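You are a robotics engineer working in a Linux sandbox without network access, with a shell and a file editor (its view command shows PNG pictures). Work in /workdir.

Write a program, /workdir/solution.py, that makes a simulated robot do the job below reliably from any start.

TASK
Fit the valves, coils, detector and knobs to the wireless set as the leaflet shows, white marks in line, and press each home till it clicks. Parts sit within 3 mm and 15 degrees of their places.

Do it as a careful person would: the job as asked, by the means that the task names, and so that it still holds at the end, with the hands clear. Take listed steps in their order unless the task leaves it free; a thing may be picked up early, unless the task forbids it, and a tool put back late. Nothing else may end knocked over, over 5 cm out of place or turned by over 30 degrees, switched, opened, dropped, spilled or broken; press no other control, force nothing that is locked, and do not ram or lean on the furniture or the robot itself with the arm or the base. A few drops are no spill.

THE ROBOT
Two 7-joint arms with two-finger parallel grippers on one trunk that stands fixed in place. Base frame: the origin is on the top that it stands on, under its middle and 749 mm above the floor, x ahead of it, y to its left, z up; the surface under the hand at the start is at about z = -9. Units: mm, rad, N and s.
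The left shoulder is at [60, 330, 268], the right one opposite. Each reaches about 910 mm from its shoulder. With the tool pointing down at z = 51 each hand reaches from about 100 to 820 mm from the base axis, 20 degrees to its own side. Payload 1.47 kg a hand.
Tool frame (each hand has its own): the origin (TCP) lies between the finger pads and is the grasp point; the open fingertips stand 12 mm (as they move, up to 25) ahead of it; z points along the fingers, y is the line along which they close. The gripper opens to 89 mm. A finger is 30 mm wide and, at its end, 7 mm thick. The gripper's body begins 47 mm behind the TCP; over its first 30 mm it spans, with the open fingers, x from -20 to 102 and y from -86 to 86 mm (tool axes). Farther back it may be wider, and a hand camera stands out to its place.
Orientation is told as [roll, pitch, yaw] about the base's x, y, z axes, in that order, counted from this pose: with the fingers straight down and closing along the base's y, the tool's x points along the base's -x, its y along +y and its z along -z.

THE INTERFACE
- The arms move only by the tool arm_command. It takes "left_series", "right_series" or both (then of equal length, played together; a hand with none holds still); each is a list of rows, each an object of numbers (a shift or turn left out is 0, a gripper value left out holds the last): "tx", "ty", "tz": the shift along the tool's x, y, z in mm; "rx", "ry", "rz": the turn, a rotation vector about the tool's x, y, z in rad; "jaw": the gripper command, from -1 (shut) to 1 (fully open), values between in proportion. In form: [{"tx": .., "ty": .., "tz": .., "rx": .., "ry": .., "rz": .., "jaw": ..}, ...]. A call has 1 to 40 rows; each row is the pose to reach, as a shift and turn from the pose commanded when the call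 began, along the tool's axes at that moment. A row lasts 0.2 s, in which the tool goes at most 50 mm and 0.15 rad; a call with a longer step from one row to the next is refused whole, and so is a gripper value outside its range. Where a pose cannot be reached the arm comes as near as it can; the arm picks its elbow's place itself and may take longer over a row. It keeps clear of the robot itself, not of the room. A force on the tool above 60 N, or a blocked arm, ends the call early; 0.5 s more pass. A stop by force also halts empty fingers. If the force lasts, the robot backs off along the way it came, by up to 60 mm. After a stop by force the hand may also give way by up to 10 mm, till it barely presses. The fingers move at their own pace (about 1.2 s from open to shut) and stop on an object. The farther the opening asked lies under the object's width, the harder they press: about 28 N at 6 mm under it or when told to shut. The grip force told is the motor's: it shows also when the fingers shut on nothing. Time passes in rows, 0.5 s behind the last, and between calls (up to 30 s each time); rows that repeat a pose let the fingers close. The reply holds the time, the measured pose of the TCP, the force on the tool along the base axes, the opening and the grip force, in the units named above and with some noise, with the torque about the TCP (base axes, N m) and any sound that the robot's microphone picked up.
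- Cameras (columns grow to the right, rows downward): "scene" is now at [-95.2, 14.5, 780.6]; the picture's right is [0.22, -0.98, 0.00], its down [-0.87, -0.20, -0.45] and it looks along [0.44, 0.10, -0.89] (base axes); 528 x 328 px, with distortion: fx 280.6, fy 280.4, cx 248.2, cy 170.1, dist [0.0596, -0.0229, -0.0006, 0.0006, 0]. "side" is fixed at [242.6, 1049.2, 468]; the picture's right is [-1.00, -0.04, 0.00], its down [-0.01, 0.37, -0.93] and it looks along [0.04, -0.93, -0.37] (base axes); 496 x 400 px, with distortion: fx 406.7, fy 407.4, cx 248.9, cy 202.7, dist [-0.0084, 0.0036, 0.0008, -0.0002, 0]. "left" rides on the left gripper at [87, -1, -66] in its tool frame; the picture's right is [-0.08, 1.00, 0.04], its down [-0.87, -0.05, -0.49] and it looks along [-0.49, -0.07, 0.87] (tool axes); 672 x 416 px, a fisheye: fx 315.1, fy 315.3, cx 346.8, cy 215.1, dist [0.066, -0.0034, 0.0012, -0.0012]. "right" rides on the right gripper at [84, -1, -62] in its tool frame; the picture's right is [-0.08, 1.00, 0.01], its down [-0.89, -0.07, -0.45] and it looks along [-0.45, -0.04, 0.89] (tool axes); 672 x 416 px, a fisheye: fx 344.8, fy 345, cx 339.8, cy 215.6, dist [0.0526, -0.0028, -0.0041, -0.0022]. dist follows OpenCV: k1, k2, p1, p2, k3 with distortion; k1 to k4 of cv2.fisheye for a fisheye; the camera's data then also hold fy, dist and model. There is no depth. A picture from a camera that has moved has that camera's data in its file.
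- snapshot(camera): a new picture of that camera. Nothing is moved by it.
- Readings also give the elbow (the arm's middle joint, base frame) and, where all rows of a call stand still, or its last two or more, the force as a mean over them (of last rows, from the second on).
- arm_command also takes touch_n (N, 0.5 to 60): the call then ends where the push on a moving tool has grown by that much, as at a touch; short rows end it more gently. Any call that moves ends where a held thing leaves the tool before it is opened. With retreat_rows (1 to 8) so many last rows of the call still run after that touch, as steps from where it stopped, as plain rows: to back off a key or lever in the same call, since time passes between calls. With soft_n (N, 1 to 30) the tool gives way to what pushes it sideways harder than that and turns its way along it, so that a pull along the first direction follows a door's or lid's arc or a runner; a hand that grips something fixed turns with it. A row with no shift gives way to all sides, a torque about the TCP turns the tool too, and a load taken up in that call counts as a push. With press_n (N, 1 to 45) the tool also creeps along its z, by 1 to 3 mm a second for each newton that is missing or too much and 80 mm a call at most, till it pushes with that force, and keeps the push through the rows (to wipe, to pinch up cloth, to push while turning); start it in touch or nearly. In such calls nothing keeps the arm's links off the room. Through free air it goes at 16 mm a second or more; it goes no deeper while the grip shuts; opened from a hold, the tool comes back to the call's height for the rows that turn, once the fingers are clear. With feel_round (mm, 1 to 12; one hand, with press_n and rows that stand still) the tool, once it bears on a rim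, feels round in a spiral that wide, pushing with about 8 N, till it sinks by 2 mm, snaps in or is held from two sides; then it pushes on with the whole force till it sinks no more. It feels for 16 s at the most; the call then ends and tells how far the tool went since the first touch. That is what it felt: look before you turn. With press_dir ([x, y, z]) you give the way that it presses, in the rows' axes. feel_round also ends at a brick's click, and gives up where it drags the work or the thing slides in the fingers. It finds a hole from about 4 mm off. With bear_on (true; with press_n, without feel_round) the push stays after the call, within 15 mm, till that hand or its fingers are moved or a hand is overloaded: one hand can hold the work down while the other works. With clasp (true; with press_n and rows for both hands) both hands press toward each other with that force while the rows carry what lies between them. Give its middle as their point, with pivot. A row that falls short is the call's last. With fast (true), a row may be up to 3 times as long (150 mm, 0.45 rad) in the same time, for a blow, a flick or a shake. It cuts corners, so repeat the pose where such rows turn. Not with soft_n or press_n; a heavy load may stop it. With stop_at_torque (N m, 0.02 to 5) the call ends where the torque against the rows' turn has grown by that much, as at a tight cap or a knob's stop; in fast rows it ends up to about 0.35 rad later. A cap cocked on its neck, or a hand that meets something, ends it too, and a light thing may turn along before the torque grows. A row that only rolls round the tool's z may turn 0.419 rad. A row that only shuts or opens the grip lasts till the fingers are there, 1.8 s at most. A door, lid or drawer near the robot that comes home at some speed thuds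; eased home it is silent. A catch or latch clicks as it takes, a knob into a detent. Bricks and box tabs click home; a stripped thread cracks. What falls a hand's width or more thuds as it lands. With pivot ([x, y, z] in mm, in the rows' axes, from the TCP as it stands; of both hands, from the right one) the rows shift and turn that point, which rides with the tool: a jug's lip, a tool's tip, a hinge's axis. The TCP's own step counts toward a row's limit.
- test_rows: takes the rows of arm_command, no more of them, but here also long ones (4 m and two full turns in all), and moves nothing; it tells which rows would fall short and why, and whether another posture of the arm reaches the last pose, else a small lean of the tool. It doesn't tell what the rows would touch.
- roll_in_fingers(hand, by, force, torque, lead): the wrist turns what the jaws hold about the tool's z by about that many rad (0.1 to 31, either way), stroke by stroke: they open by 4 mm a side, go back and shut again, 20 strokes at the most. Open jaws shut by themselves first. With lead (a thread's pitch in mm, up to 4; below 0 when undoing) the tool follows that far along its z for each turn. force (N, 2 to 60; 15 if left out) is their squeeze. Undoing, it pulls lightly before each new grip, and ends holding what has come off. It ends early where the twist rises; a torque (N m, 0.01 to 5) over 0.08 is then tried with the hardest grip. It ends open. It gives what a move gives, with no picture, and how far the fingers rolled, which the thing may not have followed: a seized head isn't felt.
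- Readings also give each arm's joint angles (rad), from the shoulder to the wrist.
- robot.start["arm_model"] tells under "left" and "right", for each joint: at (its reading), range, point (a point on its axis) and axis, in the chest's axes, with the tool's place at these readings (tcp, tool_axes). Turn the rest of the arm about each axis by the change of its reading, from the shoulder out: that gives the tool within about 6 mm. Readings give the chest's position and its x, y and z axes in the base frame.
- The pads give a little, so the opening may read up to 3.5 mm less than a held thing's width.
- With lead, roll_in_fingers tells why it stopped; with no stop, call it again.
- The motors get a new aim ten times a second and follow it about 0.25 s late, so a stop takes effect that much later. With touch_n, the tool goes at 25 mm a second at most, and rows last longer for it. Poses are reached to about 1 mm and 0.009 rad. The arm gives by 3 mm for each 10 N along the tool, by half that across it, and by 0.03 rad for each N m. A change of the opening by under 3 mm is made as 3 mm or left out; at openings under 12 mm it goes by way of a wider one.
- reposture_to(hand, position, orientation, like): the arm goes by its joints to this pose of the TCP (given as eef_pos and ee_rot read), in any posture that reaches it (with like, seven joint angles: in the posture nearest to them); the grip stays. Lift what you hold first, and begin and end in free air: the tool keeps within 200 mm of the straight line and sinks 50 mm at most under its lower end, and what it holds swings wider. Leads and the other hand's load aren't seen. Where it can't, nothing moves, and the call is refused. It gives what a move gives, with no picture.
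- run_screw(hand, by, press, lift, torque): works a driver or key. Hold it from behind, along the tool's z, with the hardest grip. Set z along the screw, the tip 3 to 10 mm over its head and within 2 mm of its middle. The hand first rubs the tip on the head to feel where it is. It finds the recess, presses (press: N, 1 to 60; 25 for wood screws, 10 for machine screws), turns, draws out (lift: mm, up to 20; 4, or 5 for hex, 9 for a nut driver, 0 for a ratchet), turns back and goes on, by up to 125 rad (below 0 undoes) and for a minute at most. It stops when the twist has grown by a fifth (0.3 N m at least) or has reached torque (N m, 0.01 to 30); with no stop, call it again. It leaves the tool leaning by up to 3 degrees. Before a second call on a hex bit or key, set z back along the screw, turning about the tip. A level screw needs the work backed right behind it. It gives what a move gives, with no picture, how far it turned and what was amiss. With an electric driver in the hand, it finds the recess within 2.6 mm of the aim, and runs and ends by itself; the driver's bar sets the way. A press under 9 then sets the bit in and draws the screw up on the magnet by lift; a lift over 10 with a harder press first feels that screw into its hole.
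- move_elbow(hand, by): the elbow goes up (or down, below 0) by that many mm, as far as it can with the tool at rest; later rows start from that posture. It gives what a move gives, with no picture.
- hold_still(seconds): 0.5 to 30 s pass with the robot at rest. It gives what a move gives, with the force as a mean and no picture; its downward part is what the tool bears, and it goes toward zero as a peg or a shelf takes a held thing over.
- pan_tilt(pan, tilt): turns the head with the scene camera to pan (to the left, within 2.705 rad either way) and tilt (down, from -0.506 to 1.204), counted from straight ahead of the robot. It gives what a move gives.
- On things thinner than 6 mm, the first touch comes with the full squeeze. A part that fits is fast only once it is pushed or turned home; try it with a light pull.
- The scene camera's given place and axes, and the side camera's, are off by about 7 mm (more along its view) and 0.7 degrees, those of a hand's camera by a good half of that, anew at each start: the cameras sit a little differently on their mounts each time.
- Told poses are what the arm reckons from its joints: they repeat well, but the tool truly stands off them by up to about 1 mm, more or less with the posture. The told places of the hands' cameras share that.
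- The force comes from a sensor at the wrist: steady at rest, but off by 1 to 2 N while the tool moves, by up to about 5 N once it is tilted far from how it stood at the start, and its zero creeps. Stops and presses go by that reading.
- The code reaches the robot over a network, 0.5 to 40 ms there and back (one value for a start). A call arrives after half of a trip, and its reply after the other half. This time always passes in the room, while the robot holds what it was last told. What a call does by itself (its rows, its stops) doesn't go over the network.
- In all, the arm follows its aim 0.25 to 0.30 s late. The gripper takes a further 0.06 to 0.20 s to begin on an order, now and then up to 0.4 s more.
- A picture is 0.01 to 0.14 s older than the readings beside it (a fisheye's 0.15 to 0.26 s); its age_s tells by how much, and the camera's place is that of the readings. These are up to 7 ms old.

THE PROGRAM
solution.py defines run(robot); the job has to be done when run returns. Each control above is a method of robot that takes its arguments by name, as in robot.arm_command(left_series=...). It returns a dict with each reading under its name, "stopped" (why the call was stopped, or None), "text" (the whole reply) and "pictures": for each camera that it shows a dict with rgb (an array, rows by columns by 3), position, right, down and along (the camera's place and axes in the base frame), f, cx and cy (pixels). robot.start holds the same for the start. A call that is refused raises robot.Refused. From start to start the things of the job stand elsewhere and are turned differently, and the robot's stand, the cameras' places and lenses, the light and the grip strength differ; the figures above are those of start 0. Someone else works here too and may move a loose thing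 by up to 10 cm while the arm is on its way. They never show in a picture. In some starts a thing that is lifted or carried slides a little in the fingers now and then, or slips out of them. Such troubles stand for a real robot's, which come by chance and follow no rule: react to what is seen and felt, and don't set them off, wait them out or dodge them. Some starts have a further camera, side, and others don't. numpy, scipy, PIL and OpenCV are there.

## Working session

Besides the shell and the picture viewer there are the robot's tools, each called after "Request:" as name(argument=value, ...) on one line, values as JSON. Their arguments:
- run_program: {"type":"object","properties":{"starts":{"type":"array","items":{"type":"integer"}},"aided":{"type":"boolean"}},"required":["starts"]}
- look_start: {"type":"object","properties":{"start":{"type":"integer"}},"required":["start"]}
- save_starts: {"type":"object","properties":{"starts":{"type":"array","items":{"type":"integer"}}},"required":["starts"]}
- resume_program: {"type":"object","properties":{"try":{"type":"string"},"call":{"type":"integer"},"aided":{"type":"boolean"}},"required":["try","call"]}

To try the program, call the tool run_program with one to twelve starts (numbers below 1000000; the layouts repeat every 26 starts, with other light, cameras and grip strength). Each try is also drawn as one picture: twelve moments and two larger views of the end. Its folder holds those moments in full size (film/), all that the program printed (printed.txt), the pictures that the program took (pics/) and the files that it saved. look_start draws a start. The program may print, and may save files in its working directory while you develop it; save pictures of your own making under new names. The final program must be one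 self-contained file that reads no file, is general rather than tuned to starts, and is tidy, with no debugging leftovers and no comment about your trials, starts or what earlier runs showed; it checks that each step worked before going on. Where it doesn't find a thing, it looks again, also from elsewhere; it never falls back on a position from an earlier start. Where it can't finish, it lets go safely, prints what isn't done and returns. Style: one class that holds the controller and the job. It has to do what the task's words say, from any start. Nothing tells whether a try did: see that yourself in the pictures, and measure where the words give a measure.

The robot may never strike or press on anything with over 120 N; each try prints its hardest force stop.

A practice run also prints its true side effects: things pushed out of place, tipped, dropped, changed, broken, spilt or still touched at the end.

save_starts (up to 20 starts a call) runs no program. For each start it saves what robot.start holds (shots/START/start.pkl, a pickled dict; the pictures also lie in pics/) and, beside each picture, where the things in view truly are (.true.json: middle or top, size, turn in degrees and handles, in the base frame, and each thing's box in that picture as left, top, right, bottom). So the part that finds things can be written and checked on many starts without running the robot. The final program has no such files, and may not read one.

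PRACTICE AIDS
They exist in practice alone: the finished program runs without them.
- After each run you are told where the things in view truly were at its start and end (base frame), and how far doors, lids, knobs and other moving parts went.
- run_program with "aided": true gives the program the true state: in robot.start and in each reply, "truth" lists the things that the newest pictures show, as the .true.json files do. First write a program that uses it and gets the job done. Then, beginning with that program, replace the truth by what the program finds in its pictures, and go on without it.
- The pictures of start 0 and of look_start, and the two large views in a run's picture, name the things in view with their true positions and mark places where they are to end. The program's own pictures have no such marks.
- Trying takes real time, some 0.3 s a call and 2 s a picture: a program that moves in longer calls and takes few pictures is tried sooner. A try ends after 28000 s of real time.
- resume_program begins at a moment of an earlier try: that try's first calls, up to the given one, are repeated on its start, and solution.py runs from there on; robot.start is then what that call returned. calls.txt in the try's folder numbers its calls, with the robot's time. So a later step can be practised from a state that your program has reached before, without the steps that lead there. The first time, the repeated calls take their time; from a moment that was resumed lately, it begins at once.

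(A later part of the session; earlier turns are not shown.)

View /workdir/v/a.png

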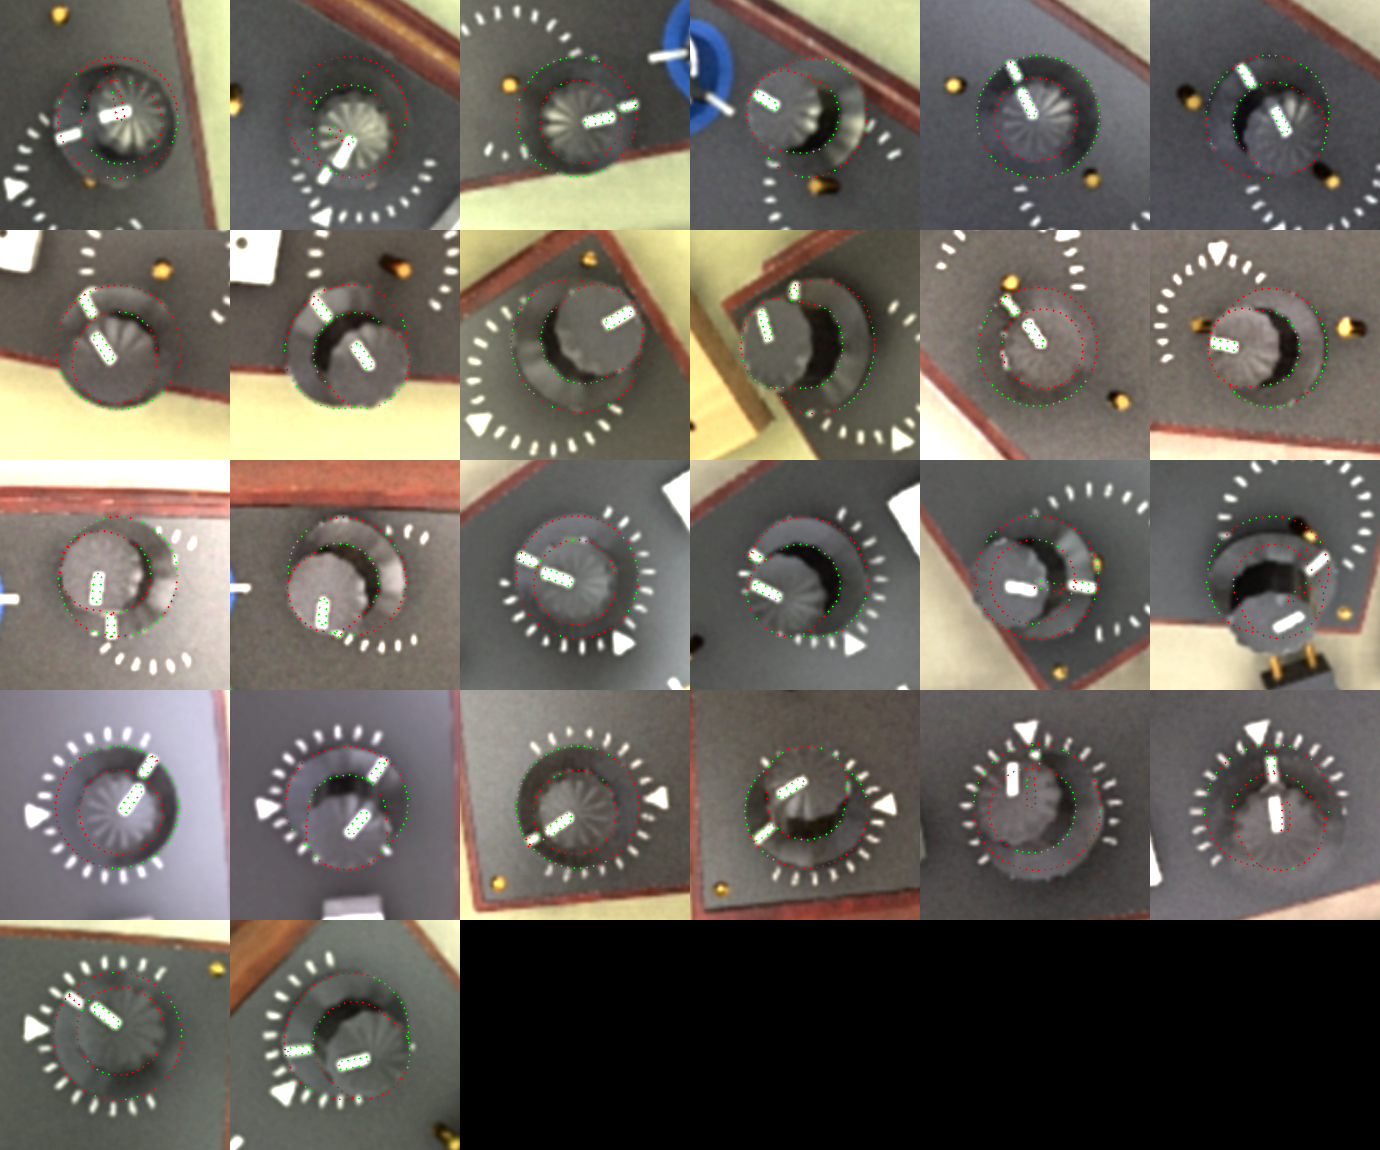

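```bash
cd /workdir; wc -l src/*; cat src/f_look.py
```

```text
  130 src/a_geometry.py
  182 src/b1_things.py
  378 src/b2_vision.py
  148 src/c_arm.py
    9 src/d_const.py
  273 src/e_motion.py
  261 src/f_look.py
  112 src/g_plan.py
  245 src/h_job.py
 1738 total
    # ------------------------------------------------------------ finding things

    def calibrate(self, views, deck, scale, reaches):
        """Takes over the deck's pose, the scale and the cameras' mounts if the views bear them out."""
        mounts, deck, scale, share = calibrate(views, self.mount, deck, scale, reaches)
        if share > 0.6:
            self.mount, self.deck, self.scale = mounts, deck, scale
            self.table = deck[2, 3] - DECK_HEIGHT * scale
        for view in views:
            view.camera = view.tool @ self.mount[view.hand]
        return share > 0.6

    def find_set(self):
        plan = floor_plan(self.views, (0, -750), (950, 750), next(self.floors()), 5, above=70)
        poses = shift((self.table + DECK_HEIGHT) * Z) @ turn(np.outer(circle(90), Z))
        found = [(score, pose, scale) for scale in (0.96, 1.04)
                 for score, pose in matches(plan, scaled(set_model(), scale), poses, 10)]
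        found.sort(key=lambda match: -match[0])
        return any(self.calibrate(self.views, pose @ turn(flip * Z), scale, (10, 8, 6, 4, 3, 2))
                   for flip in (0, np.pi) for _, pose, scale in found)

    def fixed_furniture(self):
        """The set with what stands out of its deck, and the leaflet."""
        shapes = [box(-DECK_HEIGHT / 2 * Z, (350, 180, DECK_HEIGHT))]
        shapes += [piece.points for piece in set_model() if piece.faces is not None]
        shapes += [lathe([(3, 0), (3, 14.3)], at, sides=6) for at in (*DIALS, SMALL_SHAFT)]
        found = [obstacle("set", apply(self.deck, self.scale * shape)) for shape in shapes]
        leaflet = leaflet_shape(shared_features(self.views), self.table)
        return found + ([] if leaflet is None else [obstacle("leaflet", leaflet)])

    def sightings(self, thing, plans, close_views=()):
        """Where some plans show a thing, as (belief up to 1, pose), checked in the best views of each spot."""
        floor, covers = plans[0].floor, plans[0].covers
        way = unit(plans[0].points.mean((0, 1)) - close_views[0].camera[:3, 3]) if close_views else -Z
        guesses, found = [], []
        if thing.pose is not None and -5 < apply(thing.pose, thing.hull)[:, 2].min() - floor.height < 35:
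            guesses.append((plans[0], 0.55, thing.pose))
        for poses in thing.rests:
            poses = shift(floor.height * Z) @ poses
            height = apply(poses[0], thing.model[0].points)[:, 2].max()
            plan = min(plans, key=lambda plan: abs(plan.points[0, 0, 2] - height))
            guesses += [(plan, *match) for match in matches(plan, thing.model, poses, 4, way) if match[0] > 0.2]
        for plan, score, pose in guesses:
            spot = norm(plan.points - apply(pose, thing.middle)).argmin()
            best = np.argsort(-plan.worth.reshape(len(plan.views), -1)[:, spot])[:4]
            views = close_views or [plan.views[i] for i in best]
            if close_views:
                pose, share = settle_askew(views, thing, pose, floor, covers)
            else:
                pose, share = settle(views, thing.model, pose, covers)
            middle = apply(pose, thing.middle)
            if (all(distance_to(cover.faces, middle) > 0 for cover in covers)
                    and has_colour(views, thing.model[0], pose)):
                found.append((score * share, pose))
                thing.dbg2 = getattr(thing, 'dbg2', []) + [(score, share, pose)]  # DEV
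        return found

    def floors(self):
        """The table top and the deck: what a part may lie on."""
        yield Record(height=self.table, sides=self.top, tone=np.zeros(3))
        sides = faces_of(apply(self.deck, self.scale * box(0, np.array([326, 156, 1])))[:, :2])
        yield Record(height=self.deck[2, 3], sides=sides, tone=np.array(TONES["deck"]))

    def find_all(self, things, covers):
        """Gives each thing the place in the survey that shows it best and is not taken."""
        plans = [floor_plan(self.views, (-60, -820), (1020, 820), next(self.floors()), pitch, covers, above)
                 for pitch, above in ((3, 15), (4, 75))]
        found = [(belief, thing, pose) for thing in things
                 for belief, pose in self.sightings(thing, plans)]
        for belief, thing, pose in sorted(found, key=lambda sighting: -sighting[0]):
            thing.dbg = getattr(thing, 'dbg', []) + [(belief, apply(pose, thing.middle), self.taken(thing, pose))]  # DEV
            if belief > 0.2 and thing.pose is None and not self.taken(thing, pose):
                thing.pose = pose
        self.plan = plans[0]

    def look(self, hand):
        """A new view from where the hand is, once it has come to rest."""
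        self.call("hold_still", seconds=0.5)
        picture = self.picture(hand)
        tool = camera_pose(picture) @ inverse(self.told_mount[hand])
        self.aim[hand] = tool
        view = make_view(picture, hand, tool, self.opening(hand), self.mount[hand])
        if self.plan:
            pixels = project(view, self.plan.points[::3, ::3])
            bare = (self.plan.seen & (norm(self.plan.tones) < 0.1))[::3, ::3] & in_frame(view, pixels)
            bare &= sample(uncovered(view, self.furniture, 3), pixels) > 0.9
            if bare.any():
                view.cast = np.median(tone(sample(view.rgb, pixels))[bare], 0)
        return view

    def look_at(self, hands, target, ways, distance, rolls=circle(8)):
        """A view of a target along the handiest of some ways, or None if no hand gets there."""
        for _ in range(3):
            options = [(cost, hand, posture) for hand in hands for cost, posture
                       in zip(*self.viewpoints(hand, target, ways, distance, rolls))]
            cost, hand, posture = min(options, key=lambda option: option[0])
            if np.isinf(cost):
                distance += 50
                continue
            try:
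                self.travel(hand, posture)
            except RuntimeError:
                continue
            return self.look(hand)
        return None

    def survey(self, offset=(0, 0, 0)):
        """Takes new views of the whole table."""
        views = []
        for hand in HANDS:
            foot = self.arms[hand].points[0] * (1, 1, 0)
            for x, y, roll in SURVEY:
                target = np.array([x, y * SIDE[hand], 0.0]) + offset
                eye = foot + unit(target - foot) * np.clip(norm(target - foot), 300, 640) + 440 * Z
                eye[0] = max(eye[0], 190)
                for turns in ([0], [-30, 30, -60, 60]):
                    rolls = SIDE[hand] * deg(roll + np.array(turns))
                    views.append(self.look_at([hand], target, [target - eye], norm(target - eye), rolls))
                    if views[-1]:
                        break
        if not any(views):
            raise RuntimeError("no hand can look round")
        self.views = [view for view in views if view]
        even_out(self.views)

    def views_of_set(self, hands):
        views = [self.look_at([hand], self.deck[:3, 3], 0.6 * heading(side + deg([-30, 0, 30])) - Z, 250)
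                 for hand in hands for side in circle(3)]
        return [view for view in views if view]

    def take_stock(self):
        """Finds the table, the set, the leaflet, the wooden blocks and the parts."""
        self.furniture = [obstacle("unknown", box(900 * X, (1400, 2400, 570)))]
        for hand in HANDS:
            self.rise(hand, max(350 - self.tool(hand)[2, 3], 0))
        for offset in (0, 0, 0), (60, 60, 0), (-40, -80, 0):
            self.survey(offset)
            self.top = table_top(plan_view(self.views, (-50, -900), (1150, 900), self.table, 10))
            if self.find_set():
                break
        else:
            raise RuntimeError("the set is nowhere to be seen")
        self.furniture = self.fixed_furniture()
        self.views += self.views_of_set(HANDS[::-1])
        self.calibrate(self.views, self.deck, self.scale, (5, 3, 2, 2))
        even_out(self.views)
        self.furniture = self.fixed_furniture()
        for block in make_blocks(self.scale):
            self.find_all([block], self.covers() + self.furniture[-1:])
            if block.pose is not None:
                self.furniture.append(obstacle("block", apply(block.pose, block.hull)))
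        self.parts = make_parts(self.scale)
        self.find_all(self.parts, self.covers())

    def covers(self):
        """What may hide a loose part."""
        fitted = [obstacle(part.name, apply(part.pose, part.hull)) for part in self.parts if part.fitted]
        return (trunk_obstacles(self.arms, self.reading["head pan, tilt"][0]) + fitted
                + [thing for thing in self.furniture if thing.name != "block"])

    def taken(self, thing, pose):
        """Whether another part is known to lie where this thing seems to."""
        return any(norm(apply(part.pose, part.middle) - apply(pose, thing.middle)) < 25
                   for part in self.parts if part.pose is not None and part is not thing)

    def spot(self, part, view, near, radius):
        """Looks for a part round a place in a view, and updates its neighbours as well."""
        covers = self.covers()
        plan = self.table_plan([view], near - radius, near + radius, self.table, 2.5, covers)
        for other in sorted(self.parts, key=lambda other: other is part):
            was = near if other is part or other.pose is None else apply(other.pose, other.middle)
            if other.fitted or norm(was - near) > radius - 50:
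                continue
            found = [(belief - 0.001 * norm(apply(pose, other.middle) - was), pose) for belief, pose
                     in self.sightings(other, [plan], covers, unit(was - view.camera[:3, 3]))
                     if not self.taken(other, pose)]
            belief, pose = max(found, key=lambda sighting: sighting[0], default=(0, None))
            print("spot", other.name, sorted([round(b, 2) for b, _ in found])[::-1], None if pose is None else apply(pose, other.middle) - was)  # DEV
            if belief > (0.25 if other is part else 0.45):
                other.pose = pose
                if other is part:
                    return True
        return False

    def locate(self, part):
        """Finds a part anew from close by, looking ever more widely."""
        for distance, radius in (210, 170), (330, 300), (210, 170), (260, 170):
            if part.pose is None:
                self.survey(self.random.uniform(-50, 50, 3) * (1, 1, 0))
                self.find_all([other for other in self.parts if other.pose is None], self.covers())
            if part.pose is None:
                break
            near = apply(part.pose, part.middle)
            slopes = (0.75,) if part.kind == "valve" and stands(part) else (0.1, 0.45)
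            view = self.look_at(HANDS, near, np.vstack([slope * heading(circle(6)) - Z for slope in slopes]), distance)
            if view and self.spot(part, view, near, radius):
                if norm(apply(part.pose, part.middle) - view.camera[:3, 3]) < 320:
                    part.views = [view]
                    return
            elif radius > 200:
                part.pose = None
        raise RuntimeError("it is nowhere to be seen")

    def read_mark(self, part):
        """Turns an upright part's pose to where its white mark is, looking from more sides if need be."""
        target = apply(part.pose, 20 * Z)
        first = target - part.views[0].camera[:3, 3]
        for side in deg([180, 90, 270, 0, 135, 225, 315, 45, 0]) + np.arctan2(first[1], first[0]):
            angle, plainness = mark_angle(part.views, part, part.pose, self.scale)
            print("mark", np.degrees(angle), plainness)  # DEV
            if plainness > 0.2:
                part.pose = part.pose @ turn(angle * Z)
                return
            ways = np.vstack([slope * heading(side + deg([-12, 12])) - Z for slope in (0.85, 0.6)])
            view = self.look_at(HANDS, target, ways, 190)
            if view:
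                self.confirm(part, view)
        raise RuntimeError("its white mark is not to be seen")

    def confirm(self, part, view):
        """Checks that a part still lies where it did, and measures its pose more closely."""
        covers = self.covers()
        pose, share = settle([view], part.model, part.pose, covers)
        print("confirm", share, apart(pose, part.pose, part.middle))  # DEV
        if share < 0.35 or apart(pose, part.pose, part.middle)[0] > 10:
            raise RuntimeError("it is no longer where it was")
        part.views.append(view)
        both, common = settle(part.views, part.model, part.pose, covers)
        if common > share - 0.2:
            pose = fit([view], part.model, both, (1, 1, 0.02, 5e-4, 5e-4, 0.02), (5, 3, 3), covers)[0]
        else:
            part.views = [view]
        print("  both", common, apart(pose, both, part.middle), "low", apply(pose, part.hull)[:, 2].min() - self.table, pose[2, :3], off(part, pose))  # DEV
        part.pose = pose

    def follow_set(self, view):
        """Measures how the set has shifted; if it has been moved far, looks for it anew."""
        before = self.deck
        covers = [thing for thing in self.covers() if thing.name != "set"]
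        covers.append(obstacle("load", apply(view.tool @ self.held.grip, self.held.part.hull)))
        deck, share = max((fit([view], scaled(set_model(), self.scale), before,
                               (3, 3, 0.05, 1e-5, 1e-5, 0.01), reaches, covers)
                           for reaches in ((5, 3, 2), (18, 12, 8, 5, 3, 2))), key=lambda found: found[1])
        print("deck", share, (deck - self.deck)[:3, 3])  # DEV
        lost = share < 0.3
        if share > 0.62:
            self.deck = deck
        elif lost and not self.calibrate(self.views_of_set([view.hand]), before, self.scale, (8, 5, 3, 2)):
            self.survey()
            self.find_set()
        change = self.deck @ inverse(before)
        self.furniture = [obstacle("set", apply(change, thing.points)) if thing.name == "set" else thing
                          for thing in self.furniture]
        for part in self.parts:
            if part.fitted:
                part.pose = change @ part.pose
        if lost:
            self.held.part.misses += 1
            raise RuntimeError("the set did not show where it had stood")
        return change
```

```bash
cd /workdir; cat src/h_job.py
```

```text
    # ------------------------------------------------------------ handling a part

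    def holds(self, hand, part, slack=np.inf):
        return abs(self.opening(hand) - part.width) < slack and self.reading[hand + "_gripper_force"] > 3

    def take(self, part):
        """Finds a part and picks it up, or first drags it clear if it lies too close to something."""
        self.locate(part)
        if part.marked and stands(part):
            self.read_mark(part)
        plan = self.plan_transfer(part)
        keep(self, part)  # DEV
        if plan.cost > 18 + 9 * part.moves and self.drag(part):
            return
        if np.isinf(plan.cost):
            raise RuntimeError("no hand can take it where it lies")
        print("PLAN", part.name, plan.hand, plan.final, round(plan.cost, 1), plan.dbg, part.pose[:3, 3], plan.goal[:3, 3])  # DEV
        hand = plan.hand
        self.set_jaw(hand, part.width + 2 * PLAY)
        self.travel(hand, plan.over_part)
        self.confirm(part, self.look(hand))
        tool = part.pose @ plan.grip
        self.move(hand, shift(40 * Z) @ tool, step=15)
        touched = self.move(hand, tool, step=8, touch_n=7)
        if apart(self.tool(hand), tool)[0] < 3.5:
            if touched:
                self.rise(hand, 1)
            self.set_jaw(hand, part.width - 9)
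        if not self.holds(hand, part, slack=4.5):
            self.mishaps.append((hand, plan.over_part))
            self.set_jaw(hand, part.width + 2 * PLAY)
            raise RuntimeError("the fingers missed it")
        grip = inverse(self.tool(hand)) @ part.pose
        grip[1, 3] = inverse(plan.grip)[1, 3]
        self.held = Record(hand=hand, part=part, grip=grip)
        self.rise(hand, LIFT, step=12)
        self.measure_grip(self.look(hand))

    def touch_top(self, part, points, move):
        """Sets the shut fingertips on one of some points so that they can go on by a move; gives the hand."""
        tools, options = (shift(points)[:, None] @ fingertip_poses()).reshape(-1, 4, 4), []
        for hand in HANDS:
            balls, obstacles = hand_balls(0, 0, self.mount[hand]), self.obstacles(hand, part)
            cost, postures = self.reach(hand, tools, balls, obstacles, LIFT)
            for share in 0.5, 1:
                cost = np.maximum(cost, self.reach(hand, shift(share * move) @ tools, balls, obstacles)[0])
            options += zip(cost + 15 * (1 + tools[:, 2, 2]), [hand] * len(tools), postures, tools)
        cost, hand, posture, tool = min(options, key=lambda option: option[0])
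        if np.isinf(cost):
            return None
        self.travel(hand, posture)
        self.set_jaw(hand, 0)
        self.move(hand, shift(15 * Z) @ tool, step=8, touch_n=4)
        self.move(hand, shift(-8 * Z) @ tool, step=1.5, touch_n=3)
        return hand

    def drag(self, part):
        """Draws a part nearer or into the open with the fingertips on top of it; tells if it could."""
        hull, points = apply(part.pose, part.hull), apply(part.pose, np.outer((14, part.waist), Z))
        points[:, 2] = hull[:, 2].max()
        angle, length = grid(circle(32), (30, 60, 100, 150, 220)).T
        moves = length[:, None] * heading(angle + np.arctan2(*part.pose[1::-1, 2]))
        swept = np.array([self.room(part, hull + share * moves[:, None]).min(1) for share in np.linspace(0, 1, 12)])
        stretch = np.min([norm(points[1] + moves - arm.points[0]) for arm in self.arms.values()], 0)
        rolling = (part.kind == "valve") * abs(np.sin(angle))
        cost = (np.maximum(stretch, 720) - np.minimum(swept[-1], 90) + (0.3 + 2 * rolling) * length) / 40
        free = np.flatnonzero(swept.min(0) > np.minimum(swept[0], 4) - 2)
        if not len(free) or points[0, 2] > self.table + 55:
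            return False
        cost[free] += self.onward_costs(part, shift(moves[free]) @ part.pose)
        for best in free[np.argsort(cost[free])[:16]]:
            hand = self.touch_top(part, points[:1 + (part.kind == "valve")], moves[best])
            if hand:
                say("drag", part.name, moves[best], round(cost[best], 1), self.aim[hand][:3, 2])  # DEV
                self.move(hand, shift(moves[best]) @ self.aim[hand], step=4, press_n=5,
                          press_dir=(-self.aim[hand][2, :3]).tolist())
                self.rise(hand, LIFT)
                part.pose, part.moves = shift(moves[best]) @ part.pose, part.moves + 0.3
                return True
        return False

    def measure_grip(self, view):
        """Checks how the part lies in the fingers, and finds it anew if it has slid or swung in them."""
        held, part = self.held, self.held.part
        if not self.holds(held.hand, part):
            raise RuntimeError("it slipped out of the fingers")
        was = view.tool @ held.grip
        sight = frame(view.tool[:3, 1], apply(was, part.middle) - view.camera[:3, 3], 0)[:3, :3]
        pose, share = fit([view], part.model, was, (0.25, 0.5, 0.01, 0.001, 0.001, 0.002), (6, 4, 4), axes=sight)
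        first = share  # DEV
        if share < 0.7:
            pads, axes = (tip_ahead(part.width) - 8) * Z, view.tool[:3, :3]
            guesses = [view.tool @ shift((x, 0, z)) @ turn(swing * Y, pads) @ held.grip
                       for x, z, swing in grid((0, -5, 5), (0, -5, 5), (0, -0.25, 0.25))]
            slid = max((fit([view], part.model, guess, (1, 0.5, 1, 0.002, 0.03, 0.002), (12, 8, 5, 4), axes=axes)
                        for guess in guesses), key=lambda found: found[1] - 0.01 * apart(found[0], was)[0])
            if slid[1] > max(share + 0.22, 0.45):
                pose, share = slid
                say("slid", part.name, first, share, (inverse(view.tool) @ pose - held.grip)[:3, 3])  # DEV
        if part.marked and stands(part):
            angle, plainness = mark_angle([view], part, pose, self.scale)
            print("  mark in hand", np.degrees(angle), plainness)  # DEV
            if plainness > 0.3 and (part.kind == "valve" or np.cos(angle) < 0.95):
                pose = pose @ turn(angle * Z)
        print("grip", first, share, (inverse(view.tool) @ pose - held.grip)[:3, 3], np.degrees(rotation_of(inverse(view.tool) @ pose @ inverse(held.grip))), off(part, pose))  # DEV
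        dump("grip", view, part, was, pose, self.deck, self.scale)  # DEV
        held.grip = inverse(view.tool) @ pose

    def let_go(self, pose):
        """Opens the fingers on a part that now rests in a pose, and lifts them clear."""
        hand, part, self.held = self.held.hand, self.held.part, None
        part.pose = pose
        self.set_jaw(hand, part.width + 2 * PLAY)
        self.rise(hand, LIFT, step=12)

    def deliver(self, part):
        """Carries the held part to its seat, or to a spot from which it can be taken better."""
        plan = self.plan_transfer(part)
        if np.isinf(plan.cost):
            raise RuntimeError("there is no place to bring it to")
        print("GOAL", part.name, plan.final, round(plan.cost, 1), plan.goal[:3, 3])  # DEV
        self.travel(plan.hand, plan.over_goal)
        view = self.look(plan.hand)
        self.measure_grip(view)
        if plan.final:
            self.insert(part, plan.hand, self.follow_set(view) @ plan.goal)
        else:
            self.set_down(part, plan.hand, plan.goal)

    def set_down(self, part, hand, goal):
        tool = goal @ inverse(self.held.grip)
        if self.move(hand, shift(8 * Z) @ tool, step=8, touch_n=5):
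            self.furniture.append(obstacle("block", box(goal[:3, 3], np.full(3, 40))))
            raise RuntimeError("something lies where it was to be put down")
        self.move(hand, shift(-5 * Z) @ tool, step=1, touch_n=3)
        part.moves, part.misses = part.moves + 1, 0
        self.let_go(goal)

    def press(self, part, hand, home, idle):
        """Presses down ever harder, giving way sideways, till the part clicks or the fingers slide.

        Gives how far the tool has stayed above the height at which the part would be home.
        """
        for _ in range(30):
            force = self.force(hand) - idle
            left = self.tool(hand)[2, 3] - home
            if part.fitted or left < -4.5 or force[2] > (48 if left < 7 else 22):
                break
            if self.move(hand, shift(np.r_[0.15 * force[:2], -1.5]) @ self.aim[hand], rest=2):
                break
        say("PRESS", part.name, part.fitted, round(force[2]), round(left, 1)) if not part.fitted else print("PRESS", part.name, force, left)  # DEV
        self.move(hand, self.tool(hand), step=4)
        return left

    def line_up(self, hand, tool):
        """Brings the tool to a pose close by, making up for what the arm falls short."""
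        for _ in range(3):
            self.move(hand, tool, step=4, rest=1)
            self.aim[hand] = self.tool(hand)
            if norm((self.aim[hand] - tool)[:2, 3]) < 0.5:
                break

    def feel_in(self, part, hand, tool):
        """Sets the held part lightly on its seat, on one spot after another, till it sinks in."""
        for offset in probes() @ frame(tool[:3, 1], Z, 0)[:3, :2].T:
            self.line_up(hand, shift(offset + (part.entry + 4) * Z) @ tool)
            self.move(hand, shift(offset + (part.entry - 6) * Z) @ tool, step=1.5, touch_n=5)
            depth = part.entry + (tool - self.tool(hand))[2, 3]
            print("probe", offset[:2], round(depth, 1))  # DEV
            if depth > 3.5:
                return True
            self.rise(hand, 5, step=4)
            if depth < -3.5:
                break
        return False

    def insert(self, part, hand, goal):
        """Lines the held part up over its seat, feels it in and presses it home."""
        if part.kind == "valve":
            goal = goal @ turn(deg((0, 5, -5)[part.misses % 3]) * Z)
        self.move(hand, shift((part.entry + HOVER) * Z) @ goal @ inverse(self.held.grip), step=12, touch_n=7)
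        view, idle = self.look(hand), self.force(hand)
        self.measure_grip(view)
        goal = self.follow_set(view) @ goal
        tool = goal @ inverse(self.held.grip)
        left = self.press(part, hand, tool[2, 3], idle) if self.feel_in(part, hand, tool) else part.entry
        if left > 7 and not part.fitted:
            part.misses += 1
            raise RuntimeError("it did not find its way in")
        self.let_go(goal)

    def press_from_above(self, part):
        """Presses a part that sits in its seat but has not clicked, with the shut fingertips."""
        top = apply(part.pose, part.hull[:, 2].max() * Z)
        hand = self.touch_top(part, [top], np.zeros(3))
        if not hand:
            raise RuntimeError("no hand can press it")
        fingertips = apply(self.tool(hand), grid((-15, 15), (-7, 7), [tip_ahead(0)]))[:, 2].min()
        left = self.press(part, hand, self.tool(hand)[2, 3] + top[2] - fingertips, self.force(hand))
        self.rise(hand, LIFT)
        if not part.fitted:
            part.pose = shift(left * Z) @ part.pose
            raise RuntimeError("it does not click")

    def back_off(self):
        """After a failed step: lifts a low hand, and gives up a part that has left the fingers."""
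        if self.held and not self.holds(self.held.hand, self.held.part):
            under = self.tool(self.held.hand)[:3, 3] * (1, 1, 0) + self.table * Z
            self.let_go(shift(under) @ self.held.part.rests[0][0])
        for hand in HANDS:
            if self.tool(hand)[2, 3] < 180:
                self.rise(hand, 40, step=12)

    # ------------------------------------------------------------ the whole job

    def fit_part(self, part):
        """Takes one step after another with a part till it has clicked home."""
        for _ in range(16):
            if part.fitted:
                return
            try:
                if self.held:
                    self.deliver(self.held.part)
                elif part.pose is not None and apart(part.pose, self.deck @ part.seat)[0] < 6:
                    self.press_from_above(part)
                else:
                    self.take(part)
            except RuntimeError as trouble:
                say("TROUBLE", part.name, str(trouble)[:90])  # DEV
                part.troubles = getattr(part, "troubles", 0) + 1  # DEV
                self.back_off()
                if part.troubles > 3 and not self.held: return  # DEV
                if part.troubles > 6: raise KeyError("stuck")  # DEV

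    def run(self):
        self.take_stock()
        for part in self.parts:
            self.fit_part(part)
        for hand in HANDS:
            self.park(hand)


def run(robot):
    WirelessSetJob(robot).run()
```

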